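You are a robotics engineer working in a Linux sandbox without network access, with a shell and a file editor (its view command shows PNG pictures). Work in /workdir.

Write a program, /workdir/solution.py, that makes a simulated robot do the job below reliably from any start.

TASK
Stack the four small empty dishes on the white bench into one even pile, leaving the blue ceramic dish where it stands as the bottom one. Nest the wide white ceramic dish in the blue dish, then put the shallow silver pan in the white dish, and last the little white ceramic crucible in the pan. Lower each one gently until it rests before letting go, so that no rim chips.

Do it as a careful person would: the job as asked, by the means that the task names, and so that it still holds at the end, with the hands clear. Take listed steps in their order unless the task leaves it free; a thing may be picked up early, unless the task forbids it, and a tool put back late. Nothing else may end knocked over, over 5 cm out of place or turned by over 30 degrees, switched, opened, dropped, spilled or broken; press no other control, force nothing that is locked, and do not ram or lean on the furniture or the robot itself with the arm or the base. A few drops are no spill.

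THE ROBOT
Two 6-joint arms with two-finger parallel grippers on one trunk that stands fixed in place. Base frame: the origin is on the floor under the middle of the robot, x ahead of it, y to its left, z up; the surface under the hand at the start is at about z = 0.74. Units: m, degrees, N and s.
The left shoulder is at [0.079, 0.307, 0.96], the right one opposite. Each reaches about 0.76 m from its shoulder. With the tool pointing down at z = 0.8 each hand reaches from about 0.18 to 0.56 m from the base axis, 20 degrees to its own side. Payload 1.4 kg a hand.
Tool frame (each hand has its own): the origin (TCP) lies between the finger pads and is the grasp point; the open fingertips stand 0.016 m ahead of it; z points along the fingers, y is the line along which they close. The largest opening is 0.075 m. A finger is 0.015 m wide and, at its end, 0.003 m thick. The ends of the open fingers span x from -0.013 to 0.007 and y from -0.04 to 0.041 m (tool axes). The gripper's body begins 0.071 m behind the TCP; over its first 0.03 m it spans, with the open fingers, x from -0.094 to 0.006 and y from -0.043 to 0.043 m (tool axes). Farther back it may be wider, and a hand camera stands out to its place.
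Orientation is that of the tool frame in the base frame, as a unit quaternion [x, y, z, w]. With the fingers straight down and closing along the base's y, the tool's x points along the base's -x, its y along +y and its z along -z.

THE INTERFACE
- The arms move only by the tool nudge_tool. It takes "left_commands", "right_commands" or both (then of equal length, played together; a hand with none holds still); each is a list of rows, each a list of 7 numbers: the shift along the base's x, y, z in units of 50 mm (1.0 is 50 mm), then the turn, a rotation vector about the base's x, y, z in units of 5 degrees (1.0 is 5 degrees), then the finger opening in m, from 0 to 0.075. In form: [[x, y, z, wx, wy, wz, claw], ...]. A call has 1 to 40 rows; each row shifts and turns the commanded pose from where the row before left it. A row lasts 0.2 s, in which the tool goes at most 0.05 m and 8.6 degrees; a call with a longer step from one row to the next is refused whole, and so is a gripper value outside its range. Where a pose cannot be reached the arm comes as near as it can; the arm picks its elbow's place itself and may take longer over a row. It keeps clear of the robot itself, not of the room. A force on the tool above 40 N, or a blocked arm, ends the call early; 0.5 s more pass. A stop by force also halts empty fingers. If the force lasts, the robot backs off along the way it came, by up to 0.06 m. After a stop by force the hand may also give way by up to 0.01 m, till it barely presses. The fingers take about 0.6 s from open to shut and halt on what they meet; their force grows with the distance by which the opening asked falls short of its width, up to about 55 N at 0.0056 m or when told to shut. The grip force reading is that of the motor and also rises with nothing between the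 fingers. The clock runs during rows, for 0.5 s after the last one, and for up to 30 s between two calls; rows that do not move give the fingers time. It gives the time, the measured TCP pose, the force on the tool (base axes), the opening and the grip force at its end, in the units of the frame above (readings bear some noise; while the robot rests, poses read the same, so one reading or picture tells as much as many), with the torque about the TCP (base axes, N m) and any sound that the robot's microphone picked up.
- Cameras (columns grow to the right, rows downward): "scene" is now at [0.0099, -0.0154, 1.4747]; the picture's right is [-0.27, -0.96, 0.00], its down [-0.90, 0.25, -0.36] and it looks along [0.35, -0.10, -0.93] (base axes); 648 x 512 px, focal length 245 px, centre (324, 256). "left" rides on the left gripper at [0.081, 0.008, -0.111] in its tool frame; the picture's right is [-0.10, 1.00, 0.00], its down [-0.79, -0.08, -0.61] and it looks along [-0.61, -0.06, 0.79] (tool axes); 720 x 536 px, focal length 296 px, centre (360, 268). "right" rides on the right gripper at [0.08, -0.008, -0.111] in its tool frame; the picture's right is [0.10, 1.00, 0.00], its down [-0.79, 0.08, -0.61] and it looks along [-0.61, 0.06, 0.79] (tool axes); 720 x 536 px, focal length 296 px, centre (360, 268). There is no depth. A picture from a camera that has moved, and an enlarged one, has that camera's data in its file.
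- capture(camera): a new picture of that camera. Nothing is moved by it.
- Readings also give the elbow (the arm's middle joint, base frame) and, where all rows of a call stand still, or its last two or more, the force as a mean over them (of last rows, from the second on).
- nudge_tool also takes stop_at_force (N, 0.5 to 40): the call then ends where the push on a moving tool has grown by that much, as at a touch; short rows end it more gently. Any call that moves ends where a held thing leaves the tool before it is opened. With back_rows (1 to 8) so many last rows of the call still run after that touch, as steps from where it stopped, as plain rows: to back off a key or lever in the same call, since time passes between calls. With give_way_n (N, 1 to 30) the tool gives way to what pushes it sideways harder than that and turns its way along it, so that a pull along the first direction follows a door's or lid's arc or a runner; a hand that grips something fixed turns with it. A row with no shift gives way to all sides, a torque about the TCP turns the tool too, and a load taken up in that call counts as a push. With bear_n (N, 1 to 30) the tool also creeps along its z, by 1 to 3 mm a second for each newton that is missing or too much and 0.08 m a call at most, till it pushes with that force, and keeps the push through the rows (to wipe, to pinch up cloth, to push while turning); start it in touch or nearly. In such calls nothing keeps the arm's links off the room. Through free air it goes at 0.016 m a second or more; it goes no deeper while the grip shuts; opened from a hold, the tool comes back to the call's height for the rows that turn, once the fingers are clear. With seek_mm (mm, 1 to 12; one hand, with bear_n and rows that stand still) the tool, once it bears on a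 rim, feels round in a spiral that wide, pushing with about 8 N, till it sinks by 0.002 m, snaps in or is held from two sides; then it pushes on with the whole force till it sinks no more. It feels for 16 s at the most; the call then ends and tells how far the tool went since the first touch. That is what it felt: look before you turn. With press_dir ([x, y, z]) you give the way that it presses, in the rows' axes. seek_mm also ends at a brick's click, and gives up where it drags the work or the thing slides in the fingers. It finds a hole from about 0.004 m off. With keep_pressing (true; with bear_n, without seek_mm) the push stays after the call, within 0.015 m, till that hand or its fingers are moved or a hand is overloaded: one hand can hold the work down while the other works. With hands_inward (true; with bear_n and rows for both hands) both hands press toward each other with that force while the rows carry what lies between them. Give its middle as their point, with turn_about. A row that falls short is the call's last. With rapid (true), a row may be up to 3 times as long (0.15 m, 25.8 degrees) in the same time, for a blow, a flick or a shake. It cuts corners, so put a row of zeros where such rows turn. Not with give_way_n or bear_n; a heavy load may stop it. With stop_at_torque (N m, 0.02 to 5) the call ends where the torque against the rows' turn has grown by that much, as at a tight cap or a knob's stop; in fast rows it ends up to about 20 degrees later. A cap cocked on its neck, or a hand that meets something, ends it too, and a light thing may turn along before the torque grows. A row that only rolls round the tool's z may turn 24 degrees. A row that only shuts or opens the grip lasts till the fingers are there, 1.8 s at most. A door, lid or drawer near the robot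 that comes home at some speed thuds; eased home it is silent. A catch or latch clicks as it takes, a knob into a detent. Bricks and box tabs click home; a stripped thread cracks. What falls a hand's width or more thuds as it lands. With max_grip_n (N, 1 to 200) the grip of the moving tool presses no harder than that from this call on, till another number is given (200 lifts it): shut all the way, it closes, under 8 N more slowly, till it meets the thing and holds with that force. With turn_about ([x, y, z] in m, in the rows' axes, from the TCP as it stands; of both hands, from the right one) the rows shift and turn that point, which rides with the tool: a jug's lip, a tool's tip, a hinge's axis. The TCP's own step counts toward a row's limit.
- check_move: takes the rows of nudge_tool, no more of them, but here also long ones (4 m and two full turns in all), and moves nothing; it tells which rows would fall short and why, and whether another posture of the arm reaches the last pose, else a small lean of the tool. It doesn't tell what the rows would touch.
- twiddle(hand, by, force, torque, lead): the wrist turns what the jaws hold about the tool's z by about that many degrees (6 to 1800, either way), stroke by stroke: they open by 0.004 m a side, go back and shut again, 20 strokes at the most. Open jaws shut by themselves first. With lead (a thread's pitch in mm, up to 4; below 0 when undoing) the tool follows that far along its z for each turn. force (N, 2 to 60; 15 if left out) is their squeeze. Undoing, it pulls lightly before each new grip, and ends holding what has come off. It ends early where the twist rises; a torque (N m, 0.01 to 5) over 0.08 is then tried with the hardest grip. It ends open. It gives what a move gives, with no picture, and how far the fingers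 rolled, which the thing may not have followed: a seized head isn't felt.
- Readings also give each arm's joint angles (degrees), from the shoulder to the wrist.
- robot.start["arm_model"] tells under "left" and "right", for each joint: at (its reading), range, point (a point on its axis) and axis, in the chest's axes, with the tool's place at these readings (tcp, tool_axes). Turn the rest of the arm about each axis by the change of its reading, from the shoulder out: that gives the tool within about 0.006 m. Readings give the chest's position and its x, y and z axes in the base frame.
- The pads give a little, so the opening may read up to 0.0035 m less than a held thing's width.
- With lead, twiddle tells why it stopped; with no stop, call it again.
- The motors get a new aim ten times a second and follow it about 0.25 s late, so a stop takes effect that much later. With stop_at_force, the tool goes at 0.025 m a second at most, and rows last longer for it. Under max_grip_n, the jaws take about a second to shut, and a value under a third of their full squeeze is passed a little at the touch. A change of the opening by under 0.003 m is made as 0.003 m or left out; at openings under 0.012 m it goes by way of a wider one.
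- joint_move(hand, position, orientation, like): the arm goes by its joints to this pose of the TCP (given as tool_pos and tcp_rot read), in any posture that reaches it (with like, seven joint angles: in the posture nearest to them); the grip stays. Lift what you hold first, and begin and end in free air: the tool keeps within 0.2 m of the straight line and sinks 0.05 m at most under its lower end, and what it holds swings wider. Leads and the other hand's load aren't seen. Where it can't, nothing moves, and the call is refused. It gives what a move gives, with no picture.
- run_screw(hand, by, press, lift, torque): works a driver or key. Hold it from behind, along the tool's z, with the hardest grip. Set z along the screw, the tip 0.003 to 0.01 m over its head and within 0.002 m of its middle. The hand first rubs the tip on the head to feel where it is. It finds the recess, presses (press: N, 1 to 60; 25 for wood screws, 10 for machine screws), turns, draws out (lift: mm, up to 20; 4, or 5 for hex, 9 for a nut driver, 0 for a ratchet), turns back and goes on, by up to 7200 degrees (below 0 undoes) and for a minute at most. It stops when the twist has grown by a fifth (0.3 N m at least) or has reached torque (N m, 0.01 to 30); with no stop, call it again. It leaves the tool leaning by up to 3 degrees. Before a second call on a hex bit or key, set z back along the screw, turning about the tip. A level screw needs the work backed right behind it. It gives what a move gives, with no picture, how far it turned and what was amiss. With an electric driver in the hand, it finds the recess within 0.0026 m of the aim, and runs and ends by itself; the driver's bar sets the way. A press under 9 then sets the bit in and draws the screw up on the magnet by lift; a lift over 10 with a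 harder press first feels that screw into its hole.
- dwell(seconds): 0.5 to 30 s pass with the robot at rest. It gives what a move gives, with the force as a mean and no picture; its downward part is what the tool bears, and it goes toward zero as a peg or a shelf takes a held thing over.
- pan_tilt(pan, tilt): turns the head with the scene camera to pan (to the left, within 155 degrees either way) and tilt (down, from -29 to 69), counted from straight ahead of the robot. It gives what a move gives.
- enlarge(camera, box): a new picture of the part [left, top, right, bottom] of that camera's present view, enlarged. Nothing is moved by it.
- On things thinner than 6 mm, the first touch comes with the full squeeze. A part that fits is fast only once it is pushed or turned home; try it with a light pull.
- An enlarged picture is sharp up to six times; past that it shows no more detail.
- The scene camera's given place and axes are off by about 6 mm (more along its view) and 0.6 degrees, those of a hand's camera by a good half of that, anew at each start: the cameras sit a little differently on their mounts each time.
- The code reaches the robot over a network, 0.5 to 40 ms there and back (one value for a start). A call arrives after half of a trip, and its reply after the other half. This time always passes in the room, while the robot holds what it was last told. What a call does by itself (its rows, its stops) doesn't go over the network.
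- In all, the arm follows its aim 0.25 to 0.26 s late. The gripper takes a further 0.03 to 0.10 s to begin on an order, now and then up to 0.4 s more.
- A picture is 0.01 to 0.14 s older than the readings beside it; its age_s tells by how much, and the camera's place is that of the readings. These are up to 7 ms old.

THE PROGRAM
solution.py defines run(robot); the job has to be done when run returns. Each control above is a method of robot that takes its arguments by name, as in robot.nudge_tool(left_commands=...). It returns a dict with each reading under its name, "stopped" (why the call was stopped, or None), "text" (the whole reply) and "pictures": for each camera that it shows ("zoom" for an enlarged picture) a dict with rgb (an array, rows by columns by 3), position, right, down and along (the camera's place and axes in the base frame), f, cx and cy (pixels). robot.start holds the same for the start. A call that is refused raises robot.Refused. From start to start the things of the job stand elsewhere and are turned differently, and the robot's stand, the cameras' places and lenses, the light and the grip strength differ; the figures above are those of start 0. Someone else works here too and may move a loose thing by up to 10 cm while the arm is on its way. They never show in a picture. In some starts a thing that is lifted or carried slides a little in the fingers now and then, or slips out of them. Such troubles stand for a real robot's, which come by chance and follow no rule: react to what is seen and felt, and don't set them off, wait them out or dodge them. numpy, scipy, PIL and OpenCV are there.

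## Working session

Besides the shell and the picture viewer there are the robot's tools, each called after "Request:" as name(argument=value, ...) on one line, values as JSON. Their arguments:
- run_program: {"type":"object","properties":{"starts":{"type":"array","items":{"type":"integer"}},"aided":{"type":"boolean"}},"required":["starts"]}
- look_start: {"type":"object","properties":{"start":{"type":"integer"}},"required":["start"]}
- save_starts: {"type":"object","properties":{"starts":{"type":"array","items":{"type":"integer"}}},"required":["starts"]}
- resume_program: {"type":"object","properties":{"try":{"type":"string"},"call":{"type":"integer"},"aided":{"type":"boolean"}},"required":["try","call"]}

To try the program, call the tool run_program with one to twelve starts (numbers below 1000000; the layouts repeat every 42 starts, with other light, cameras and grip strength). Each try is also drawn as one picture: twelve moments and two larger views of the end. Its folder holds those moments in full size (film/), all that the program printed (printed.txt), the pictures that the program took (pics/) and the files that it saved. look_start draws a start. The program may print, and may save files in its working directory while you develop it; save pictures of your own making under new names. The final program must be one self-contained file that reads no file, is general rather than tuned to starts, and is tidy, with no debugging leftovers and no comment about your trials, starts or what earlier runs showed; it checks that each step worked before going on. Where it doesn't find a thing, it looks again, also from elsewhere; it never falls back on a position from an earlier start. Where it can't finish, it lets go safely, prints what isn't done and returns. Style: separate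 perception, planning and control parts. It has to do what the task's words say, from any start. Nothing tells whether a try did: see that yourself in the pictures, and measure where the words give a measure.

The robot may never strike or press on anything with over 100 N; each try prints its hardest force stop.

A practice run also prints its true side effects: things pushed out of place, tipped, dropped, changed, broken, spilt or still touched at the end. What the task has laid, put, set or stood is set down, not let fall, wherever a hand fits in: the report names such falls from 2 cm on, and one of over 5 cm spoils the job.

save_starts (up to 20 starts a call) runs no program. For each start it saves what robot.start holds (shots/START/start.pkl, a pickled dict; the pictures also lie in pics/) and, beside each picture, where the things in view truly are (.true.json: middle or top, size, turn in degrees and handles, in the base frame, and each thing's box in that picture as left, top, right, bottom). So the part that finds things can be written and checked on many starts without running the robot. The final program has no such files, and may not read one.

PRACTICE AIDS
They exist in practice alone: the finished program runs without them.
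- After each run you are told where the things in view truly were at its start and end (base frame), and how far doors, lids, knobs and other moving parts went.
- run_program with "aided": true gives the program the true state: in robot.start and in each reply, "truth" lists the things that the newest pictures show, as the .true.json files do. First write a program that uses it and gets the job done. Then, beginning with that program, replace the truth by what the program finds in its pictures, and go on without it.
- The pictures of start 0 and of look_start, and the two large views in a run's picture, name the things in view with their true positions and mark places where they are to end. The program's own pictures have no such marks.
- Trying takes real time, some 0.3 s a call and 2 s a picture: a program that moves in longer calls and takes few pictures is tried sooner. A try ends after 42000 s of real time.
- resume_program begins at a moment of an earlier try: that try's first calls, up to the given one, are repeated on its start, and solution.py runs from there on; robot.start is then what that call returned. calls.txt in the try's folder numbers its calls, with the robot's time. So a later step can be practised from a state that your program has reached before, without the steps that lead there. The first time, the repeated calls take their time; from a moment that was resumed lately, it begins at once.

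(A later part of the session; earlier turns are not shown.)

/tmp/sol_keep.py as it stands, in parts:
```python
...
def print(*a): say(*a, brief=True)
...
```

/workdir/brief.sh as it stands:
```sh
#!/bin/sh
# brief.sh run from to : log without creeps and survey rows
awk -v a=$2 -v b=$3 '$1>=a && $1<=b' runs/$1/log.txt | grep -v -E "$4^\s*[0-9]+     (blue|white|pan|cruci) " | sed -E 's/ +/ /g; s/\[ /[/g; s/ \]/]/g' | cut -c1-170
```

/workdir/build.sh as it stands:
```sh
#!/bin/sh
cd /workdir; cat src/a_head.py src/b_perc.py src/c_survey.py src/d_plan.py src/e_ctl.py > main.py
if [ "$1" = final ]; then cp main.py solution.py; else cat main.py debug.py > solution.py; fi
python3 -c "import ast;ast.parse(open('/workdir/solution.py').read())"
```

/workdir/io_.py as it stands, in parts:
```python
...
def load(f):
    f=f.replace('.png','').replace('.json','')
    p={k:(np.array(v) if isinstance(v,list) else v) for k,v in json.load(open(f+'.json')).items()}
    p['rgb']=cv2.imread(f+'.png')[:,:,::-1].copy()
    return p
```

Request:
run_program(starts=[1000,1001,1002,1003,1004,1005,1006,1007,1008,1009,1010,1011])

```text
start 1000: the program ran to its end; ended at 246 s after 158 calls; force stops 0; side effects: none; picture: runs/027_start1000/film.png
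truly, at the start (base frame, m): etching dish middle [0.507, 0.366, 0.755], turned -100.0 degrees; rinsing dish middle [0.5, 0.151, 0.76], turned 50.0 degrees; weighing pan middle [0.49, -0.199, 0.748], turned -32.0 degrees; crucible middle [0.491, 0.506, 0.76], turned 86.0 degrees
truly, at the end (base frame, m): etching dish middle [0.5, 0.151, 0.781], turned -123.0 degrees; rinsing dish middle [0.5, 0.15, 0.76], turned 50.0 degrees; weighing pan middle [0.502, 0.151, 0.778], turned -8.0 degrees; crucible middle [0.498, 0.15, 0.794], turned 73.0 degrees
truly, parts that move: belt tension lever turns from 0 (shut) to 40 (open) degrees: -0 at the start, -0 to -0 on the way, -0 at the end; belt sander power switch turns from 0 (shut) to 24 (open) degrees: -0 at the start, -0 to -0 on the way, -0 at the end; sanding disc turns from 0 (shut) to 360 (open) degrees: 0 at the start, 0 to 0 on the way, 0 at the end; lower grip lever turns from 0 (shut) to 55 (open) degrees: 0 at the start, 0 to 0 on the way, 0 at the end; upper grip lever turns from 0 (shut) to 55 (open) degrees: 0 at the start, 0 to 0 on the way, 0 at the end; lower right grip jaw slides from 0 (shut) to 3 (open) mm: 0 at the start, 0 to 0 on the way, 0 at the end; lower left grip jaw slides from 0 (shut) to 3 (open) mm: 0 at the start, 0 to 0 on the way, 0 at the end; upper right grip jaw slides from 0 (shut) to 3 (open) mm: 0 at the start, 0 to 0 on the way, 0 at the end
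Looking again: the pan is not where it was.
The four dishes are in one even pile.

start 1001: the program ran to its end; ended at 306 s after 193 calls; force stops 0; side effects: none; picture: runs/027_start1001/film.png
truly, at the start (base frame, m): etching dish middle [0.503, 0.17, 0.755], turned -21.0 degrees; rinsing dish middle [0.491, -0.046, 0.76], turned 18.0 degrees; weighing pan middle [0.492, -0.275, 0.748], turned -102.0 degrees; crucible middle [0.537, 0.308, 0.76], turned 88.0 degrees; lower grip lever middle [0.692, -0.281, 0.872], turned to 0.0 degrees (shut 0.0, open 55.0)
truly, at the end (base frame, m): etching dish middle [0.49, -0.045, 0.779], turned -56.0 degrees; rinsing dish middle [0.489, -0.045, 0.76], turned 19.0 degrees; weighing pan middle [0.491, -0.045, 0.775], turned -94.0 degrees; crucible middle [0.491, -0.046, 0.792], turned 47.0 degrees
truly, parts that move: lower grip lever turns from 0 (shut) to 55 (open) degrees: 0 at the start, 0 to 0 on the way, 0 at the end; sanding disc turns from 0 (shut) to 360 (open) degrees: 0 at the start, 0 to 0 on the way, 0 at the end; belt sander power switch turns from 0 (shut) to 24 (open) degrees: -0 at the start, -0 to -0 on the way, -0 at the end; belt tension lever turns from 0 (shut) to 40 (open) degrees: -0 at the start, -0 to -0 on the way, -0 at the end; lower left grip jaw slides from 0 (shut) to 3 (open) mm: 0 at the start, 0 to 0 on the way, 0 at the end; upper grip lever turns from 0 (shut) to 55 (open) degrees: 0 at the start, 0 to 0 on the way, 0 at the end; lower right grip jaw slides from 0 (shut) to 3 (open) mm: 0 at the start, 0 to 0 on the way, 0 at the end; upper right grip jaw slides from 0 (shut) to 3 (open) mm: 0 at the start, 0 to 0 on the way, 0 at the end
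Looking again: the crucible is not where it was.
Looking again: the pile is not where it was.
The four dishes are in one even pile.

start 1002: the program ran to its end; ended at 213 s after 145 calls; force stops 0; side effects: none; picture: runs/027_start1002/film.png
truly, at the start (base frame, m): etching dish middle [0.433, 0.168, 0.755], turned 93.0 degrees; rinsing dish middle [0.54, -0.001, 0.76], turned -111.0 degrees; weighing pan middle [0.453, -0.293, 0.748], turned 89.0 degrees; crucible middle [0.459, 0.276, 0.76], turned 13.0 degrees; sanding disc middle [0.685, 0.395, 0.965], turned to 0.0 degrees (shut 0.0, open 360.0)
truly, at the end (base frame, m): etching dish middle [0.54, 0.0, 0.778], turned 67.0 degrees; rinsing dish middle [0.54, 0.0, 0.76], turned -111.0 degrees; weighing pan middle [0.541, -0.001, 0.775], turned 115.0 degrees; crucible middle [0.541, 0.0, 0.791], turned -23.0 degrees; upper grip lever middle [0.642, -0.478, 0.922], turned to 0.0 degrees (shut 0.0, open 55.0)
truly, parts that move: sanding disc turns from 0 (shut) to 360 (open) degrees: 0 at the start, 0 to 0 on the way, 0 at the end; belt sander power switch turns from 0 (shut) to 24 (open) degrees: -0 at the start, -0 to -0 on the way, -0 at the end; belt tension lever turns from 0 (shut) to 40 (open) degrees: -0 at the start, -0 to -0 on the way, -0 at the end; lower grip lever turns from 0 (shut) to 55 (open) degrees: 0 at the start, 0 to 0 on the way, 0 at the end; lower left grip jaw slides from 0 (shut) to 3 (open) mm: 0 at the start, 0 to 0 on the way, 0 at the end; upper left grip jaw slides from 0 (shut) to 3 (open) mm: 0 at the start, 0 to 0 on the way, 0 at the end; lower right grip jaw slides from 0 (shut) to 3 (open) mm: 0 at the start, 0 to 0 on the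 way, 0 at the end; upper grip lever turns from 0 (shut) to 55 (open) degrees: 0 at the start, 0 to 0 on the way, 0 at the end
The four dishes are in one even pile.

start 1003: the program ran to its end; ended at 317 s after 212 calls; force stops 0; side effects: none; picture: runs/027_start1003/film.png
truly, at the start (base frame, m): etching dish middle [0.554, 0.008, 0.755], turned 84.0 degrees; rinsing dish middle [0.549, -0.154, 0.76], turned -164.0 degrees; weighing pan middle [0.564, -0.318, 0.748], turned 79.0 degrees; crucible middle [0.433, 0.316, 0.76], turned 148.0 degrees; lower grip lever middle [0.642, -0.281, 0.872], turned to 0.0 degrees (shut 0.0, open 55.0); upper left grip jaw middle [0.688, -0.364, 0.995], slid to 0.0 (shut 0.0, open 0.003)
truly, at the end (base frame, m): etching dish middle [0.546, -0.153, 0.782], turned 77.0 degrees; rinsing dish middle [0.546, -0.153, 0.76], turned -163.0 degrees; weighing pan middle [0.548, -0.153, 0.778], turned 90.0 degrees; crucible middle [0.547, -0.154, 0.794], turned 115.0 degrees; upper grip lever middle [0.642, -0.478, 0.922], turned to 0.0 degrees (shut 0.0, open 55.0)
truly, parts that move: lower grip lever turns from 0 (shut) to 55 (open) degrees: 0 at the start, 0 to 0 on the way, 0 at the end; upper left grip jaw slides from 0 (shut) to 3 (open) mm: 0 at the start, 0 to 0 on the way, 0 at the end; lower left grip jaw slides from 0 (shut) to 3 (open) mm: 0 at the start, 0 to 0 on the way, 0 at the end; lower right grip jaw slides from 0 (shut) to 3 (open) mm: 0 at the start, 0 to 0 on the way, 0 at the end; upper grip lever turns from 0 (shut) to 55 (open) degrees: 0 at the start, 0 to 0 on the way, 0 at the end; upper right grip jaw slides from 0 (shut) to 3 (open) mm: 0 at the start, 0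 to 0 on the way, 0 at the end; belt tension lever turns from 0 (shut) to 40 (open) degrees: -0 at the start, -0 to -0 on the way, -0 at the end; crosshead slides from 0 (shut) to 280 (open) mm: -0 at the start, -0 to -0 on the way, -0 at the end
Looking again: the right arm stopped: stopped in row 8 (right hand): the held thing left the tool; the commanded pose is now the measured one.
The four dishes are in one even pile.

start 1004: the program ran to its end; ended at 265 s after 171 calls; force stops 0; side effects: none; picture: runs/027_start1004/film.png
truly, at the start (base frame, m): etching dish middle [0.447, 0.017, 0.755], turned -39.0 degrees; rinsing dish middle [0.559, -0.194, 0.76], turned -176.0 degrees; weighing pan middle [0.508, -0.353, 0.748], turned 46.0 degrees; crucible middle [0.584, 0.239, 0.76], turned 175.0 degrees; sanding disc middle [0.685, 0.445, 0.965], turned to 0.0 degrees (shut 0.0, open 360.0); lower grip lever middle [0.642, -0.231, 0.872], turned to 0.0 degrees (shut 0.0, open 55.0); upper left grip jaw middle [0.688, -0.314, 0.995], slid to 0.0 (shut 0.0, open 0.003); upper right grip jaw middle [0.688, -0.345, 0.995], slid to 0.0 (shut 0.0, open 0.003)
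truly, at the end (base frame, m): etching dish middle [0.559, -0.194, 0.779], turned -49.0 degrees; rinsing dish middle [0.559, -0.194, 0.76], turned -176.0 degrees; weighing pan middle [0.559, -0.192, 0.775], turned 69.0 degrees; crucible middle [0.561, -0.193, 0.791], turned -175.0 degrees; upper grip lever middle [0.642, -0.428, 0.922], turned to 0.0 degrees (shut 0.0, open 55.0)
truly, parts that move: sanding disc turns from 0 (shut) to 360 (open) degrees: 0 at the start, 0 to 0 on the way, 0 at the end; lower grip lever turns from 0 (shut) to 55 (open) degrees: 0 at the start, 0 to 0 on the way, 0 at the end; upper left grip jaw slides from 0 (shut) to 3 (open) mm: 0 at the start, 0 to 0 on the way, 0 at the end; upper right grip jaw slides from 0 (shut) to 3 (open) mm: 0 at the start, 0 to 0 on the way, 0 at the end; upper grip lever turns from 0 (shut) to 55 (open) degrees: 0 at the start, 0 to 0 on the way, 0 at the end; lower left grip jaw slides from 0 (shut) to 3 (open) mm: 0 at the start, 0 to 0 on the way, 0 at the end; lower right grip jaw slides from 0 (shut) to 3 (open) mm: 0 at the start, 0 to 0 on the way, 0 at the end; belt tension lever turns from 0 (shut) to 40 (open) degrees: -0 at the start, -0 to -0 on the way, -0 at the end
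The four dishes are in one even pile.

start 1005: the program ran to its end; ended at 300 s after 188 calls; force stops 0; side effects: none; picture: runs/027_start1005/film.png
truly, at the start (base frame, m): etching dish middle [0.441, 0.01, 0.755], turned -63.0 degrees; rinsing dish middle [0.442, -0.234, 0.76], turned 110.0 degrees; crucible middle [0.589, 0.086, 0.76], turned 51.0 degrees; sanding disc middle [0.685, 0.395, 0.965], turned to 0.0 degrees (shut 0.0, open 360.0); lower grip lever middle [0.642, -0.281, 0.872], turned to 0.0 degrees (shut 0.0, open 55.0); upper grip lever middle [0.642, -0.478, 0.922], turned to 0.0 degrees (shut 0.0, open 55.0); upper left grip jaw middle [0.688, -0.364, 0.995], slid to 0.0 (shut 0.0, open 0.003); upper right grip jaw middle [0.688, -0.395, 0.995], slid to 0.0 (shut 0.0, open 0.003); lower left grip jaw middle [0.688, -0.364, 0.859], slid to 0.0 (shut 0.0, open 0.003); lower right grip jaw middle [0.688, -0.395, 0.859], slid to 0.0 (shut 0.0, open 0.003); belt sander power switch middle [0.72, 0.395, 0.799], turned to -0.0 degrees (shut 0.0, open 24.0)
truly, at the end (base frame, m): etching dish middle [0.441, -0.235, 0.778], turned -71.0 degrees; rinsing dish middle [0.441, -0.235, 0.76], turned 109.0 degrees; weighing pan middle [0.444, -0.234, 0.774], turned -174.0 degrees; crucible middle [0.441, -0.236, 0.791], turned 40.0 degrees; upper grip lever middle [0.642, -0.478, 0.922], turned to 0.0 degrees (shut 0.0, open 55.0)
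truly, parts that move: sanding disc turns from 0 (shut) to 360 (open) degrees: 0 at the start, 0 to 0 on the way, 0 at the end; lower grip lever turns from 0 (shut) to 55 (open) degrees: 0 at the start, 0 to 0 on the way, 0 at the end; upper grip lever turns from 0 (shut) to 55 (open) degrees: 0 at the start, 0 to 0 on the way, 0 at the end; upper left grip jaw slides from 0 (shut) to 3 (open) mm: 0 at the start, 0 to 0 on the way, 0 at the end; upper right grip jaw slides from 0 (shut) to 3 (open) mm: 0 at the start, 0 to 0 on the way, 0 at the end; lower left grip jaw slides from 0 (shut) to 3 (open) mm: 0 at the start, 0 to 0 on the way, 0 at the end; lower right grip jaw slides from 0 (shut) to 3 (open) mm: 0 at the start, 0 to 0 on the way, 0 at the end; belt sander power switch turns from 0 (shut) to 24 (open) degrees: -0 at the start, -0 to -0 on the way, -0 at the end
Looking again: the crucible is not where it was.
The four dishes are in one even pile.

start 1006: the program ran to its end; ended at 324 s after 187 calls; force stops 0; side effects: weighing pan was let fall 4 cm into its place; picture: runs/027_start1006/film.png
truly, at the start (base frame, m): etching dish middle [0.555, -0.081, 0.755], turned -84.0 degrees; rinsing dish middle [0.449, -0.295, 0.76], turned -3.0 degrees; weighing pan middle [0.579, -0.395, 0.748], turned 179.0 degrees; crucible middle [0.478, 0.165, 0.76], turned -60.0 degrees; lower grip lever middle [0.642, -0.231, 0.872], turned to 0.0 degrees (shut 0.0, open 55.0); upper grip lever middle [0.642, -0.428, 0.922], turned to 0.0 degrees (shut 0.0, open 55.0); upper left grip jaw middle [0.688, -0.314, 0.995], slid to 0.0 (shut 0.0, open 0.003); upper right grip jaw middle [0.688, -0.345, 0.995], slid to 0.0 (shut 0.0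, open 0.003); lower left grip jaw middle [0.688, -0.314, 0.859], slid to 0.0 (shut 0.0, open 0.003); lower right grip jaw middle [0.688, -0.345, 0.859], slid to 0.0 (shut 0.0, open 0.003)
truly, at the end (base frame, m): etching dish middle [0.448, -0.296, 0.779], turned -103.0 degrees; rinsing dish middle [0.448, -0.296, 0.76], turned -2.0 degrees; weighing pan middle [0.451, -0.302, 0.775], turned -171.0 degrees; crucible middle [0.451, -0.296, 0.791], turned -89.0 degrees; upper grip lever middle [0.642, -0.428, 0.922], turned to 0.0 degrees (shut 0.0, open 55.0)
truly, parts that move: lower grip lever turns from 0 (shut) to 55 (open) degrees: 0 at the start, 0 to 0 on the way, 0 at the end; upper grip lever turns from 0 (shut) to 55 (open) degrees: 0 at the start, 0 to 0 on the way, 0 at the end; upper left grip jaw slides from 0 (shut) to 3 (open) mm: 0 at the start, 0 to 0 on the way, 0 at the end; upper right grip jaw slides from 0 (shut) to 3 (open) mm: 0 at the start, 0 to 0 on the way, 0 at the end; lower left grip jaw slides from 0 (shut) to 3 (open) mm: 0 at the start, 0 to 0 on the way, 0 at the end; lower right grip jaw slides from 0 (shut) to 3 (open) mm: 0 at the start, 0 to 0 on the way, 0 at the end; test speed dial turns from 0 (shut) to 240 (open) degrees: 120 at the start, 120 to 120 on the way, 120 at the end; tensile test button slides from 0 (shut) to 4 (open) mm: -0 at the start, -0 to -0 on the way, -0 at the end
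Looking again: the right arm stopped: stopped in row 13 (right hand): the held thing left the tool; the commanded pose is now the measured one.
Looking again: something holds up the right hand.
The four dishes are in one even pile.

start 1007: the program ran to its end; ended at 253 s after 175 calls; force stops 0; side effects: none; picture: runs/027_start1007/film.png
truly, at the start (base frame, m): etching dish middle [0.518, -0.019, 0.755], turned 82.0 degrees; rinsing dish middle [0.46, -0.21, 0.76], turned -161.0 degrees; weighing pan middle [0.44, -0.365, 0.748], turned -128.0 degrees; crucible middle [0.527, 0.133, 0.76], turned 59.0 degrees; lower grip lever middle [0.642, -0.231, 0.872], turned to 0.0 degrees (shut 0.0, open 55.0); sanding disc middle [0.685, 0.445, 0.965], turned to 0.0 degrees (shut 0.0, open 360.0); upper grip lever middle [0.642, -0.428, 0.922], turned to 0.0 degrees (shut 0.0, open 55.0); upper left grip jaw middle [0.688, -0.314, 0.995], slid to 0.0 (shut 0.0, open 0.003); upper right grip jaw middle [0.688, -0.345, 0.995], slid to 0.0 (shut 0.0, open 0.003); lower left grip jaw middle [0.688, -0.314, 0.859], slid to 0.0 (shut 0.0, open 0.003); lower right grip jaw middle [0.688, -0.345, 0.859], slid to 0.0 (shut 0.0, open 0.003); crosshead middle [0.692, -0.335, 1.219], slid to -0.0 (shut 0.0, open 0.28)
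truly, at the end (base frame, m): etching dish middle [0.46, -0.21, 0.778], turned 68.0 degrees; rinsing dish middle [0.46, -0.21, 0.76], turned -162.0 degrees; weighing pan middle [0.461, -0.208, 0.775], turned -101.0 degrees; crucible middle [0.459, -0.211, 0.791], turned 41.0 degrees; upper grip lever middle [0.642, -0.428, 0.922], turned to 0.0 degrees (shut 0.0, open 55.0)
truly, parts that move: lower grip lever turns from 0 (shut) to 55 (open) degrees: 0 at the start, 0 to 0 on the way, 0 at the end; sanding disc turns from 0 (shut) to 360 (open) degrees: 0 at the start, 0 to 0 on the way, 0 at the end; upper grip lever turns from 0 (shut) to 55 (open) degrees: 0 at the start, 0 to 0 on the way, 0 at the end; upper left grip jaw slides from 0 (shut) to 3 (open) mm: 0 at the start, 0 to 0 on the way, 0 at the end; upper right grip jaw slides from 0 (shut) to 3 (open) mm: 0 at the start, 0 to 0 on the way, 0 at the end; lower left grip jaw slides from 0 (shut) to 3 (open) mm: 0 at the start, 0 to 0 on the way, 0 at the end; lower right grip jaw slides from 0 (shut) to 3 (open) mm: 0 at the start, 0 to 0 on the way, 0 at the end; crosshead slides from 0 (shut) to 280 (open) mm: -0 at the start, -0 to -0 on the way, -0 at the end
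The four dishes are in one even pile.

start 1008: the program ran to its end; ended at 294 s after 196 calls; force stops 0; side effects: none; picture: runs/027_start1008/film.png
truly, at the start (base frame, m): etching dish middle [0.402, 0.08, 0.755], turned 170.0 degrees; rinsing dish middle [0.486, -0.155, 0.76], turned -118.0 degrees; weighing pan middle [0.375, -0.393, 0.748], turned -153.0 degrees; crucible middle [0.465, 0.193, 0.76], turned 143.0 degrees; lower grip lever middle [0.592, -0.231, 0.872], turned to 0.0 degrees (shut 0.0, open 55.0); upper grip lever middle [0.592, -0.428, 0.922], turned to 0.0 degrees (shut 0.0, open 55.0); upper left grip jaw middle [0.638, -0.314, 0.995], slid to 0.0 (shut 0.0, open 0.003); upper right grip jaw middle [0.638, -0.345, 0.995], slid to 0.0 (shut 0.0, open 0.003); lower left grip jaw middle [0.638, -0.314, 0.859], slid to 0.0 (shut 0.0, open 0.003); lower right grip jaw middle [0.638, -0.345, 0.859], slid to 0.0 (shut 0.0, open 0.003); sanding disc middle [0.635, 0.445, 0.965], turned to 0.0 degrees (shut 0.0, open 360.0); crosshead middle [0.642, -0.335, 1.219], slid to -0.0 (shut 0.0, open 0.28); belt tension lever middle [0.692, 0.255, 0.944], turned to -0.0 degrees (shut 0.0, open 40.0)
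truly, at the end (base frame, m): etching dish middle [0.488, -0.155, 0.78], turned 143.0 degrees; rinsing dish middle [0.488, -0.155, 0.76], turned -118.0 degrees; weighing pan middle [0.491, -0.154, 0.776], turned -145.0 degrees; crucible middle [0.487, -0.154, 0.793], turned 154.0 degrees; upper grip lever middle [0.592, -0.428, 0.922], turned to 0.0 degrees (shut 0.0, open 55.0); crosshead down button middle [0.512, -0.742, 0.998], slid to -0.0 (shut 0.0, open 0.004); crosshead up button middle [0.512, -0.742, 1.04], slid to -0.0 (shut 0.0, open 0.004); tensile test button middle [0.512, -0.742, 0.945], slid to -0.0 (shut 0.0, open 0.004); sanding disc middle [0.635, 0.445, 0.965], turned to 0.0 degrees (shut 0.0, open 360.0); upper right grip jaw middle [0.638, -0.345, 0.995], slid to 0.0 (shut 0.0, open 0.003)
truly, parts that move: lower grip lever turns from 0 (shut) to 55 (open) degrees: 0 at the start, 0 to 0 on the way, 0 at the end; upper grip lever turns from 0 (shut) to 55 (open) degrees: 0 at the start, 0 to 0 on the way, 0 at the end; upper left grip jaw slides from 0 (shut) to 3 (open) mm: 0 at the start, 0 to 0 on the way, 0 at the end; upper right grip jaw slides from 0 (shut) to 3 (open) mm: 0 at the start, 0 to 0 on the way, 0 at the end; lower left grip jaw slides from 0 (shut) to 3 (open) mm: 0 at the start, 0 to 0 on the way, 0 at the end; lower right grip jaw slides from 0 (shut) to 3 (open) mm: 0 at the start, 0 to 0 on the way, 0 at the end; sanding disc turns from 0 (shut) to 360 (open) degrees: 0 at the start, 0 to 0 on the way, 0 at the end; crosshead slides from 0 (shut) to 280 (open) mm: -0 at the start, -0 to -0 on the way, -0 at the end
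Looking again: the crucible is not where it was.
The four dishes are in one even pile.

start 1009: the program ran to its end; ended at 233 s after 165 calls; force stops 0; side effects: none; picture: runs/027_start1009/film.png
truly, at the start (base frame, m): etching dish middle [0.551, 0.149, 0.755], turned -72.0 degrees; rinsing dish middle [0.56, -0.059, 0.76], turned -72.0 degrees; weighing pan middle [0.483, -0.267, 0.748], turned -141.0 degrees; crucible middle [0.411, 0.229, 0.76], turned 118.0 degrees; upper grip lever middle [0.642, -0.228, 0.922], turned to 0.0 degrees (shut 0.0, open 55.0); upper right grip jaw middle [0.688, -0.145, 0.995], slid to 0.0 (shut 0.0, open 0.003); upper left grip jaw middle [0.688, -0.114, 0.995], slid to 0.0 (shut 0.0, open 0.003); lower grip lever middle [0.642, -0.031, 0.872], turned to 0.0 degrees (shut 0.0, open 55.0); lower right grip jaw middle [0.688, -0.145, 0.859], slid to 0.0 (shut 0.0, open 0.003); lower left grip jaw middle [0.688, -0.114, 0.859], slid to 0.0 (shut 0.0, open 0.003); test speed dial middle [0.558, -0.556, 0.852], turned to 120.0 degrees (shut 0.0, open 240.0); crosshead middle [0.692, -0.135, 1.219], slid to -0.0 (shut 0.0, open 0.28)
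truly, at the end (base frame, m): etching dish middle [0.56, -0.059, 0.782], turned -106.0 degrees; rinsing dish middle [0.56, -0.058, 0.76], turned -71.0 degrees; weighing pan middle [0.562, -0.058, 0.778], turned -134.0 degrees; crucible middle [0.56, -0.057, 0.795], turned 57.0 degrees; crosshead down button middle [0.562, -0.543, 0.998], slid to -0.0 (shut 0.0, open 0.004); tensile test button middle [0.562, -0.543, 0.945], slid to -0.0 (shut 0.0, open 0.004); test speed dial middle [0.558, -0.556, 0.852], turned to 120.0 degrees (shut 0.0, open 240.0); tensile tester main switch middle [0.557, -0.63, 0.848], turned to -0.0 degrees (shut 0.0, open 90.0)
truly, parts that move: upper grip lever turns from 0 (shut) to 55 (open) degrees: 0 at the start, 0 to 0 on the way, 0 at the end; upper right grip jaw slides from 0 (shut) to 3 (open) mm: 0 at the start, 0 to 0 on the way, 0 at the end; upper left grip jaw slides from 0 (shut) to 3 (open) mm: 0 at the start, 0 to 0 on the way, 0 at the end; lower grip lever turns from 0 (shut) to 55 (open) degrees: 0 at the start, 0 to 0 on the way, 0 at the end; lower right grip jaw slides from 0 (shut) to 3 (open) mm: 0 at the start, 0 to 0 on the way, 0 at the end; lower left grip jaw slides from 0 (shut) to 3 (open) mm: 0 at the start, 0 to 0 on the way, 0 at the end; test speed dial turns from 0 (shut) to 240 (open) degrees: 120 at the start, 120 to 120 on the way, 120 at the end; crosshead slides from 0 (shut) to 280 (open) mm: -0 at the start, -0 to -0 on the way, -0 at the end
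The four dishes are in one even pile.

start 1010: the program ran to its end; ended at 252 s after 178 calls; force stops 0; side effects: none; picture: runs/027_start1010/film.png
truly, at the start (base frame, m): etching dish middle [0.578, 0.11, 0.755], turned -131.0 degrees; rinsing dish middle [0.527, -0.07, 0.76], turned -138.0 degrees; weighing pan middle [0.511, -0.269, 0.748], turned 180.0 degrees; crucible middle [0.615, 0.252, 0.76], turned -129.0 degrees; lower grip lever middle [0.692, -0.181, 0.872], turned to 0.0 degrees (shut 0.0, open 55.0); upper left grip jaw middle [0.738, -0.264, 0.995], slid to 0.0 (shut 0.0, open 0.003); upper right grip jaw middle [0.738, -0.295, 0.995], slid to 0.0 (shut 0.0, open 0.003); lower left grip jaw middle [0.738, -0.264, 0.859], slid to 0.0 (shut 0.0, open 0.003)
truly, at the end (base frame, m): etching dish middle [0.529, -0.07, 0.782], turned -153.0 degrees; rinsing dish middle [0.529, -0.07, 0.76], turned -138.0 degrees; weighing pan middle [0.53, -0.068, 0.778], turned -167.0 degrees; crucible middle [0.526, -0.07, 0.795], turned -152.0 degrees
truly, parts that move: lower grip lever turns from 0 (shut) to 55 (open) degrees: 0 at the start, 0 to 0 on the way, 0 at the end; upper left grip jaw slides from 0 (shut) to 3 (open) mm: 0 at the start, 0 to 0 on the way, 0 at the end; upper right grip jaw slides from 0 (shut) to 3 (open) mm: 0 at the start, 0 to 0 on the way, 0 at the end; lower left grip jaw slides from 0 (shut) to 3 (open) mm: 0 at the start, 0 to 0 on the way, 0 at the end; belt tension lever turns from 0 (shut) to 40 (open) degrees: -0 at the start, -0 to -0 on the way, -0 at the end; sanding disc turns from 0 (shut) to 360 (open) degrees: 0 at the start, 0 to 0 on the way, 0 at the end; belt sander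 power switch turns from 0 (shut) to 24 (open) degrees: -0 at the start, -0 to -0 on the way, -0 at the end; lower right grip jaw slides from 0 (shut) to 3 (open) mm: 0 at the start, 0 to 0 on the way, 0 at the end
The four dishes are in one even pile.

start 1011: the program ran to its end; ended at 302 s after 183 calls; force stops 0; side effects: none; picture: runs/027_start1011/film.png
truly, at the start (base frame, m): etching dish middle [0.498, 0.138, 0.755], turned -49.0 degrees; rinsing dish middle [0.585, -0.04, 0.76], turned -7.0 degrees; weighing pan middle [0.522, -0.184, 0.748], turned -100.0 degrees; crucible middle [0.456, 0.33, 0.76], turned -155.0 degrees; sanding disc middle [0.735, 0.395, 0.965], turned to 0.0 degrees (shut 0.0, open 360.0)
truly, at the end (base frame, m): etching dish middle [0.584, -0.039, 0.779], turned -61.0 degrees; rinsing dish middle [0.584, -0.039, 0.76], turned -7.0 degrees; weighing pan middle [0.586, -0.039, 0.775], turned -84.0 degrees; crucible middle [0.588, -0.038, 0.792], turned -156.0 degrees
truly, parts that move: sanding disc turns from 0 (shut) to 360 (open) degrees: 0 at the start, 0 to 0 on the way, 0 at the end; lower grip lever turns from 0 (shut) to 55 (open) degrees: 0 at the start, 0 to 0 on the way, 0 at the end; lower left grip jaw slides from 0 (shut) to 3 (open) mm: 0 at the start, 0 to 0 on the way, 0 at the end; lower right grip jaw slides from 0 (shut) to 3 (open) mm: 0 at the start, 0 to 0 on the way, 0 at the end; upper grip lever turns from 0 (shut) to 55 (open) degrees: 0 at the start, 0 to 0 on the way, 0 at the end; upper left grip jaw slides from 0 (shut) to 3 (open) mm: 0 at the start, 0 to 0 on the way, 0 at the end; upper right grip jaw slides from 0 (shut) to 3 (open) mm: 0 at the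 start, 0 to 0 on the way, 0 at the end; belt tension lever turns from 0 (shut) to 40 (open) degrees: -0 at the start, -0 to -0 on the way, -0 at the end
The four dishes are in one even pile.
```

View /workdir/runs/027_start1006/film.png

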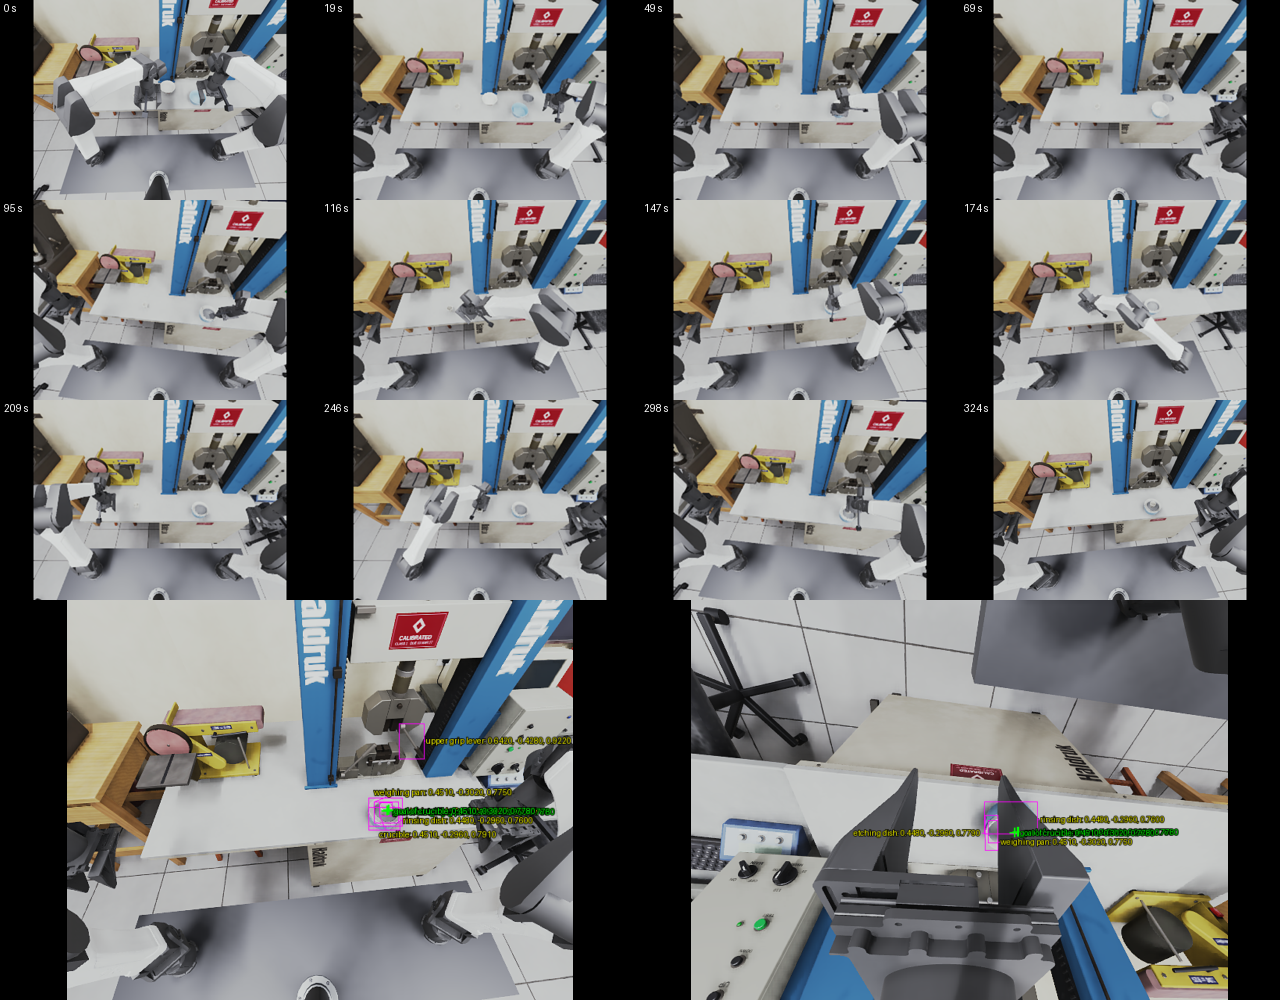

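```bash
cd /workdir && ls runs/027_start1006 runs/027_start1006/pics | head -120 | tr '\n' ' '; sed -n 55,125p runs/027_start1006/calls.txt | cut -c1-60 | awk '{printf "%s | ", $0}' | cut -c1-3000
```

```text
runs/027_start1006: calls.txt film film.png pics printed.txt solution.py  runs/027_start1006/pics: 000_left.json 000_left.png 000_right.json 000_right.png 000_scene.json 000_scene.png 005_scene.json 005_scene.png 006_zoom.json 006_zoom.png 007_zoom.json 007_zoom.png 008_zoom.json 008_zoom.png 012_zoom.json 012_zoom.png 014_zoom.json 014_zoom.png 017_zoom.json 017_zoom.png 019_zoom.json 019_zoom.png 021_zoom.json 021_zoom.png 026_zoom.json 026_zoom.png 029_zoom.json 029_zoom.png 032_zoom.json 032_zoom.png 035_zoom.json 035_zoom.png 037_zoom.json 037_zoom.png 045_zoom.json 045_zoom.png 053_scene.json 053_scene.png 054_zoom.json 054_zoom.png 055_zoom.json 055_zoom.png 056_zoom.json 056_zoom.png 059_zoom.json 059_zoom.png 061_zoom.json 061_zoom.png 064_zoom.json 064_zoom.png 069_zoom.json 069_zoom.png 076_scene.json 076_scene.png 077_zoom.json 077_zoom.png 078_zoom.json 078_zoom.png 079_zoom.json 079_zoom.png 083_zoom.json 083_zoom.png 086_zoom.json 086_zoom.png 090_zoom.json 090_zoom.png 094_zoom.json 094_zoom.png 097_zoom.json 097_zoom.png 099_zoom.json 099_zoom.png 101_zoom.json 101_zoom.png 103_zoom.json 103_zoom.png 107_zoom.json 107_zoom.png 110_zoom.json 110_zoom.png 114_zoom.json 114_zoom.png 117_zoom.json 117_zoom.png 137_scene.json 137_scene.png 138_zoom.json 138_zoom.png 139_zoom.json 139_zoom.png 140_zoom.json 140_zoom.png 144_zoom.json 144_zoom.png 146_zoom.json 146_zoom.png 148_zoom.json 148_zoom.png 150_zoom.json 150_zoom.png 153_zoom.json 153_zoom.png 156_zoom.json 156_zoom.png 178_scene.json 178_scene.png 179_zoom.json 179_zoom.png 180_zoom.json 180_zoom.png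 181_zoom.json 55 87.3 s nudge_tool | 56 89.5 s nudge_tool | 57 91.4 s nudge_tool | 58 91.4 s enlarge | 59 95.3 s nudge_tool | 60 97.8 s nudge_tool | 61 101.6 s nudge_tool | 62 102.7 s pan_tilt | 63 102.7 s capture | 64 102.8 s enlarge | 65 102.8 s enlarge | 66 102.8 s enlarge | 67 116.3 s nudge_tool | 68 119.3 s nudge_tool | 69 119.3 s enlarge | 70 121.5 s nudge_tool | 71 122.4 s nudge_tool | 72 122.4 s enlarge | 73 125.0 s nudge_tool | 74 125.9 s nudge_tool | 75 125.9 s enlarge | 76 129.8 s nudge_tool | 77 131.9 s nudge_tool | 78 131.9 s enlarge | 79 139.1 s nudge_tool | 80 139.1 s enlarge | 81 141.2 s nudge_tool | 82 141.2 s enlarge | 83 143.0 s nudge_tool | 84 143.0 s enlarge | 85 144.6 s nudge_tool | 86 144.6 s enlarge | 87 146.6 s nudge_tool | 88 148.0 s nudge_tool | 89 148.0 s enlarge | 90 149.8 s nudge_tool | 91 151.3 s nudge_tool | 92 151.3 s enlarge | 93 153.0 s nudge_tool | 94 154.4 s nudge_tool | 95 154.4 s enlarge | 96 157.4 s nudge_tool | 97 160.5 s nudge_tool | 98 160.6 s enlarge | 99 162.1 s nudge_tool | 100 163.4 s nudge_tool | 101 164.8 s nudge_tool | 102 166.3 s nudge_tool | 103 173.8 s nudge_tool | 104 174.8 s nudge_tool | 105 176.1 s nudge_tool | 106 177.5 s nudge_tool | 107 179.0 s nudge_tool | 108 180.1 s nudge_tool | 109 181.8 s nudge_tool | 110 184.4 s nudge_tool | 111 192.9 s nudge_tool | 112 196.9 s nudge_tool | 113 197.9 s pan_tilt | 114 198.0 s capture | 115 198.0 s enlarge | 116 198.0 s enlarge | 117 198.0 s enlarge | 118 208.8 s nudge_tool | 119 210.1 s nudge_tool | 120 210.1 s enlarge | 121 211.7 s nudge_tool | 122 211.7 s enlarge | 123 216.3 s nudge_tool | 124 216.3 s enlarge | 125 218.3 s nudge_tool | 
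```

```bash
cd /workdir && cat mont.py; python3 - <<'EOF'
import cv2,numpy as np
fs=['079','094','097','099','103','107','110','114','117']
ims=[cv2.imread(f'/workdir/runs/027_start1006/pics/{f}_zoom.png') for f in fs]
ims=[cv2.resize(i,(int(i.shape[1]*min(400/i.shape[1],300/i.shape[0])),int(i.shape[0]*min(400/i.shape[1],300/i.shape[0])))) for i in ims]
ims=[np.pad(i,((0,300-i.shape[0]),(0,400-i.shape[1]),(0,0))) for i in ims]
cv2.imwrite('/tmp/m.png',np.vstack([np.hstack(ims[k:k+3]) for k in(0,3,6)]))
EOF
```

```text
import sys,cv2,numpy as np
def mont(files,cols,out,scale=1.0):
    ims=[cv2.imread(f) if isinstance(f,str) else f for f in files]
    h=max(i.shape[0] for i in ims); w=max(i.shape[1] for i in ims)
    rows=(len(ims)+cols-1)//cols
    M=np.zeros((rows*h,cols*w,3),np.uint8)
    for k,i in enumerate(ims):
        M[k//cols*h:k//cols*h+i.shape[0],k%cols*w:k%cols*w+i.shape[1]]=i
    if scale!=1: M=cv2.resize(M,None,fx=scale,fy=scale,interpolation=cv2.INTER_AREA if scale<1 else cv2.INTER_CUBIC)
    cv2.imwrite(out,M)
if __name__=='__main__':
    mont(sys.argv[4:],int(sys.argv[2]),sys.argv[1],float(sys.argv[3]))
```

View /tmp/m.png

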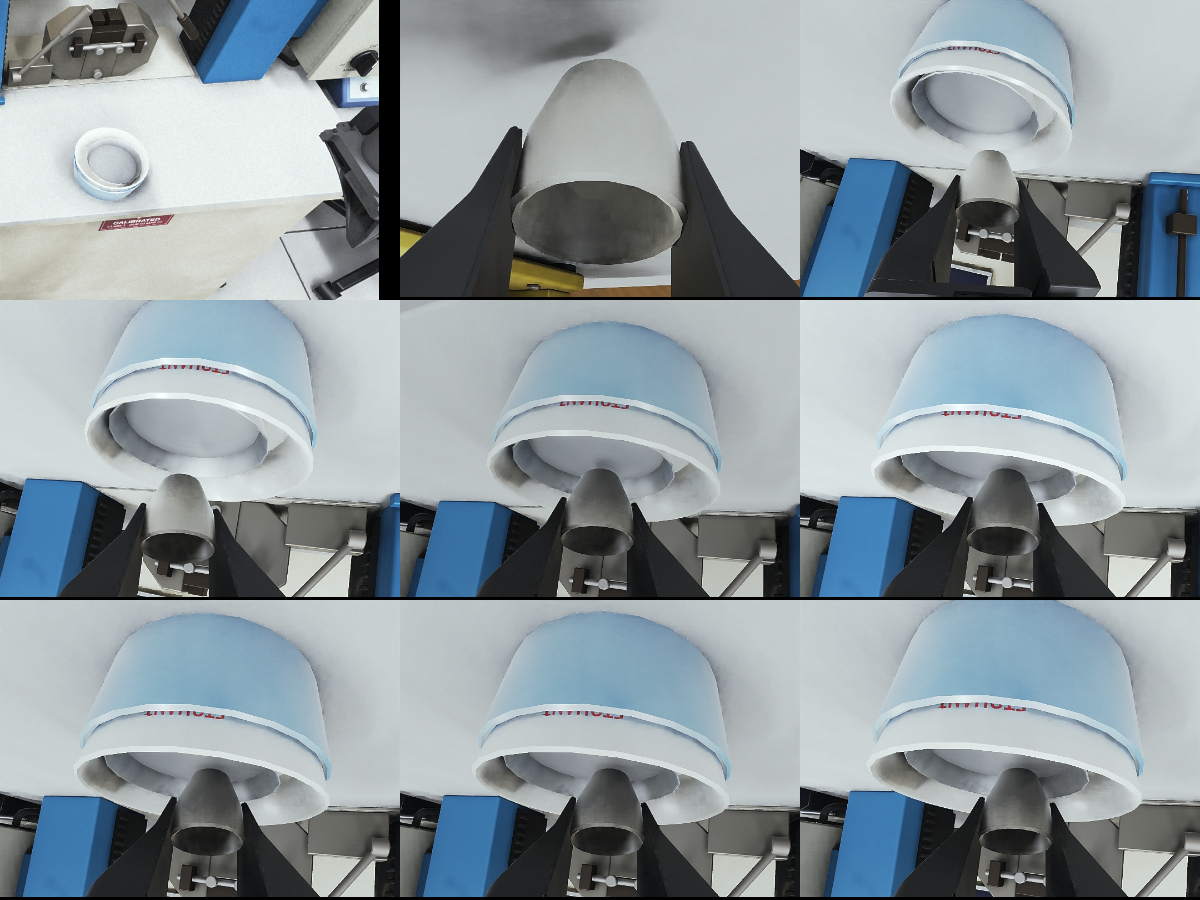

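```bash
cd /workdir && cp solution.py good_v1.py && ./build.sh; python3 - <<'EOF'
import glob,re,numpy as np
def vec(s): return np.array([float(x) for x in s.split()])
R={}
for f in sorted(glob.glob('/workdir/runs/02[245]*/log.txt')):
    first=False
    for l in open(f):
        m=re.search(r'PLAN (\w+)',l)
        if m: name=m.group(1); first=True
        m=re.search(r'held .* true \[(.*?)\]',l)
        if m and first: first=False; R.setdefault(name,[]).append(vec(m.group(1))[2]-{'white':30,'pan':13.5,'crucible':40}[name])
for k,v in R.items(): print(k,len(v),np.sort(np.round(v)).astype(int))
EOF
```

```text
white 34 [ 8 12 15 18 21 22 23 23 24 25 25 25 26 27 27 28 28 28 29 29 29 30 30 30
 31 31 31 32 32 32 33 33 36 39]
pan 34 [11 11 11 14 15 16 16 18 18 19 19 21 21 22 24 24 25 25 25 26 26 26 27 28
 29 29 30 30 30 31 32 34 34 34]
crucible 35 [ 9 14 17 18 19 20 22 22 22 23 23 23 23 23 24 24 24 25 25 25 25 26 26 27
 27 27 29 30 31 31 33 34 34 35 37]
```

Request:
run_program(starts=[1006], aided=true)

```text
start 1006: the program ran to its end; ended at 217 s after 148 calls; force stops 0; side effects: none; picture: runs/028_start1006/film.png
truly, at the start (base frame, m): etching dish middle [0.555, -0.081, 0.755], turned -84.0 degrees; rinsing dish middle [0.449, -0.295, 0.76], turned -3.0 degrees; weighing pan middle [0.579, -0.395, 0.748], turned 179.0 degrees; crucible middle [0.478, 0.165, 0.76], turned -60.0 degrees; lower grip lever middle [0.642, -0.231, 0.872], turned to 0.0 degrees (shut 0.0, open 55.0); upper grip lever middle [0.642, -0.428, 0.922], turned to 0.0 degrees (shut 0.0, open 55.0); upper left grip jaw middle [0.688, -0.314, 0.995], slid to 0.0 (shut 0.0, open 0.003); upper right grip jaw middle [0.688, -0.345, 0.995], slid to 0.0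 (shut 0.0, open 0.003); lower left grip jaw middle [0.688, -0.314, 0.859], slid to 0.0 (shut 0.0, open 0.003); lower right grip jaw middle [0.688, -0.345, 0.859], slid to 0.0 (shut 0.0, open 0.003)
truly, at the end (base frame, m): etching dish middle [0.448, -0.296, 0.779], turned -107.0 degrees; rinsing dish middle [0.448, -0.296, 0.76], turned -4.0 degrees; weighing pan middle [0.45, -0.295, 0.775], turned -173.0 degrees; crucible middle [0.451, -0.295, 0.792], turned -134.0 degrees; upper grip lever middle [0.642, -0.428, 0.922], turned to 0.0 degrees (shut 0.0, open 55.0)
truly, parts that move: lower grip lever turns from 0 (shut) to 55 (open) degrees: 0 at the start, 0 to 0 on the way, 0 at the end; upper grip lever turns from 0 (shut) to 55 (open) degrees: 0 at the start, 0 to 0 on the way, 0 at the end; upper left grip jaw slides from 0 (shut) to 3 (open) mm: 0 at the start, 0 to 0 on the way, 0 at the end; upper right grip jaw slides from 0 (shut) to 3 (open) mm: 0 at the start, 0 to 0 on the way, 0 at the end; lower left grip jaw slides from 0 (shut) to 3 (open) mm: 0 at the start, 0 to 0 on the way, 0 at the end; lower right grip jaw slides from 0 (shut) to 3 (open) mm: 0 at the start, 0 to 0 on the way, 0 at the end; test speed dial turns from 0 (shut) to 240 (open) degrees: 120 at the start, 120 to 120 on the way, 120 at the end; tensile test button slides from 0 (shut) to 4 (open) mm: -0 at the start, -0 to -0 on the way, -0 at the end
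 52 Looking again: the pan is not where it was.
148 The four dishes are in one even pile.
148 END off [ 0  0 14] [2 1 2] [ 3  1 32]
```

```bash
cd /workdir && n=$(grep "PLAN cruc" runs/028_start1006/log.txt | awk '{print $1}'); ./brief.sh 028_start1006 $n 148 'follow|fit|' | cut -c1-125 | head -40; python3 - <<'EOF'
import json,numpy as np
for f in ['097','099','101','103','107','110','114','117']:
    j=json.load(open(f'/workdir/runs/027_start1006/pics/{f}_zoom.json')); print(f,np.round(j['position'],4),np.round(j['along'],3))
EOF
```

```text
111 SURVEY pile 3
111 PLAN crucible right 0.32 [-38. 0.] [48. -24.] 
113 travel lead [0.1 0.5 -0.4 0.6 0.5 -0.2] q [48 47 76 18 90 1] off [0.2 -0.3 -0.5 0.7 0.2 0.2]
115 creep z 810.6 err [0.8 0.4 3.] [0. -0. -0.2] F [-2.5, -1.9, 0.6] w 0.0643
116 creep z 808.4 err [0.3 0.2 0.8] [0.2 0.3 0.] F [1.9, 3.6, 1.6] w 0.0643
118 creep z 775.1 err [-0.7 1.9 0.5] [0.4 -0. 0.1] F [-5.8, -7.4, 0.9] w 0.0643
119 creep z 775.5 err [1.4 -0.2 0.9] [0.1 0. -0.3] F [-5.2, -5.4, 1.1] w 0.0643
121 fingers (0.0, 7) 0.0374 16.6
122 creep z 796.7 err [0.1 -0.7 -3.9] [-0.3 0.5 -0.2] F [9.7, 10.4, -3.3] w 0.0373
124 travel lead [0.2 -0.9 -0. 0.6 0.8 0.5] q [7 12 130 3 106 26] off [0.2 -0.6 0.3 -0. 0.1 0.2]
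125 held [-8.1 1.1 -7.9] [-38.4 2.6] level [-1.3 2. 0.] rel [-5.6 14. 61.5] true [-8. 13. 61.]
126 creep z 841.1 err [-0.3 -0.5 -1.1] [0.1 -0. 0.3] F [-2.1, -0.1, 2.2] w 0.0373
127 held [-8.1 1.1 -7.9] [-38.4 2.6] level [-1.4 1.8 0.] rel [-0.8 -0.4 59.4] true [-2. -1. 58.]
128 creep z 829.6 err [-1.3 1. -0.1] [0.1 -0.1 0.2] F [0.5, 0.5, 2.1] w 0.0373
129 creep z 828.1 err [-0.9 -1. -1.6] [-0. 0.2 -0.1] F [-3.9, 0.5, -0.3] w 0.0373
130 creep z 830.9 err [1.1 1. 1.2] [0.1 -0.2 0.1] F [0.9, -0.5, -2.7] w 0.0373
131 held [-8.1 1.1 -7.9] [-38.4 2.6] level [-1.4 2. 0.] rel [0.6 -1.4 48.7] true [0. -2. 48.]
132 creep z 812.6 err [0.1 -0.3 0.4] [-0.2 0. 0.1] F [-0.2, 0.4, 2.5] w 0.0373
133 held [-8.1 1.1 -7.9] [-38.4 2.6] level [-1.4 2. 0.] rel [0.3 -0.4 30.8] true [0. -1. 30.]
134 creep z 806.3 err [0.2 -0.2 0.5] [-0.2 0.1 0.1] F [-0.6, 0.2, 2.6] w 0.0373
135 creep z 802.0 err [0.5 -0.3 0.2] [-0.2 0.1 0.1] F [-0.1, -0.1, 1.7] w 0.0373
136 creep z 800.4 err [0.6 -0.2 0.1] [-0.2 0.2 0.1] F [0.8, -0.4, 1.9] w 0.0373
137 creep z 800.5 err [1.7 0. 1.7] [-0.2 -0.3 0.2] F [0.8, -0.8, 2.4] w 0.0373
138 creep z 800.3 err [3.7 0.1 3.] [-0.1 -0.7 0.2] F [0.4, -1.9, 3.9] w 0.0373
139 held [-8.1 1.1 -7.9] [-38.4 2.6] level [-1.4 2. 0.] rel [2.3 -0.3 18.8] true [2. 0. 18.]
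139 RELEASE crucible T[450. -296. 792.] foot 0.77 tilt 4
141 fingers (0.0533, 5) 0.0534 0.1
142 creep z 830.1 err [2.6 0.2 2.2] [0.2 -0.5 0.2] F [3.8, -0.1, -1.2] w 0.0534
143 travel lead [-0.2 -0. -0.4 0.3 0.4 -0.1] q [-39 -7 107 80 90 -39] off [0.3 -0.5 -0.2 0.5 0.5 0.4]
148 SURVEY pile 4
148 The four dishes are in one even pile.
148 END off [0 0 14] [2 1 2] [3 1 32]
097 [ 0.3204 -0.2294  0.8681] [ 0.915 -0.359 -0.186]
099 [ 0.319  -0.2454  0.8521] [ 0.922 -0.37  -0.119]
101 [ 0.3299 -0.2458  0.85  ] [ 0.915 -0.358 -0.187]
103 [ 0.3244 -0.2444  0.8391] [ 0.918 -0.356 -0.178]
107 [ 0.3318 -0.2435  0.8246] [ 0.922 -0.362 -0.135]
110 [ 0.3322 -0.2434  0.8238] [ 0.923 -0.361 -0.129]
114 [ 0.3327 -0.2437  0.8232] [ 0.923 -0.364 -0.125]
117 [ 0.3388 -0.2434  0.819 ] [ 0.924 -0.368 -0.1  ]
```

Request:
resume_program(try="027_start1006", call=61, aided=true)

```text
start 1006: the program ran to its end; ended at 102 s after 0 calls; force stops 0; side effects: weighing pan was let fall 4 cm into its place; picture: runs/029_start1006/film.png
truly, at the start (base frame, m): etching dish middle [0.555, -0.081, 0.755], turned -84.0 degrees; rinsing dish middle [0.449, -0.295, 0.76], turned -3.0 degrees; weighing pan middle [0.579, -0.395, 0.748], turned 179.0 degrees; crucible middle [0.478, 0.165, 0.76], turned -60.0 degrees; lower grip lever middle [0.642, -0.231, 0.872], turned to 0.0 degrees (shut 0.0, open 55.0); upper grip lever middle [0.642, -0.428, 0.922], turned to 0.0 degrees (shut 0.0, open 55.0); upper left grip jaw middle [0.688, -0.314, 0.995], slid to 0.0 (shut 0.0, open 0.003); upper right grip jaw middle [0.688, -0.345, 0.995], slid to 0.0 (shut 0.0, open 0.003); lower left grip jaw middle [0.688, -0.314, 0.859], slid to 0.0 (shut 0.0, open 0.003); lower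 right grip jaw middle [0.688, -0.345, 0.859], slid to 0.0 (shut 0.0, open 0.003)
truly, at the end (base frame, m): etching dish middle [0.448, -0.295, 0.779], turned -103.0 degrees; rinsing dish middle [0.448, -0.296, 0.76], turned -2.0 degrees; weighing pan middle [0.448, -0.302, 0.775], turned -171.0 degrees; crucible middle [0.478, 0.165, 0.76], turned -60.0 degrees; upper grip lever middle [0.642, -0.428, 0.922], turned to 0.0 degrees (shut 0.0, open 55.0)
truly, parts that move: lower grip lever turns from 0 (shut) to 55 (open) degrees: 0 at the start, 0 to 0 on the way, 0 at the end; upper grip lever turns from 0 (shut) to 55 (open) degrees: 0 at the start, 0 to 0 on the way, 0 at the end; upper left grip jaw slides from 0 (shut) to 3 (open) mm: 0 at the start, 0 to 0 on the way, 0 at the end; upper right grip jaw slides from 0 (shut) to 3 (open) mm: 0 at the start, 0 to 0 on the way, 0 at the end; lower left grip jaw slides from 0 (shut) to 3 (open) mm: 0 at the start, 0 to 0 on the way, 0 at the end; lower right grip jaw slides from 0 (shut) to 3 (open) mm: 0 at the start, 0 to 0 on the way, 0 at the end; tensile test button slides from 0 (shut) to 4 (open) mm: -0 at the start, -0 to -0 on the way, -0 at the end; crosshead down button slides from 0 (shut) to 4 (open) mm: -0 at the start, -0 to -0 on the way, -0 at the end
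  0 Traceback (most recent call last):
  File "solution.py", line 1488, in run
    try: _run(robot)
         ~~~~^^^^^^^
  File "solution.py", line 1393, in run
    Job(robot).run()
    ~~~^^^^^^^
  File "solution.py", line 1108, in __init__
    self.arms = {side: Arm(self.link, side) for side in ('left', 'right')}
                       ~~~^^^^^^^^^^^^^^^^^
  File "solution.py", line 929, in __init__
    self.lens = View(start['pictures'][side])
                     ~~~~~~~~~~~~~~~~~^^^^^^
KeyError: 'left'
```

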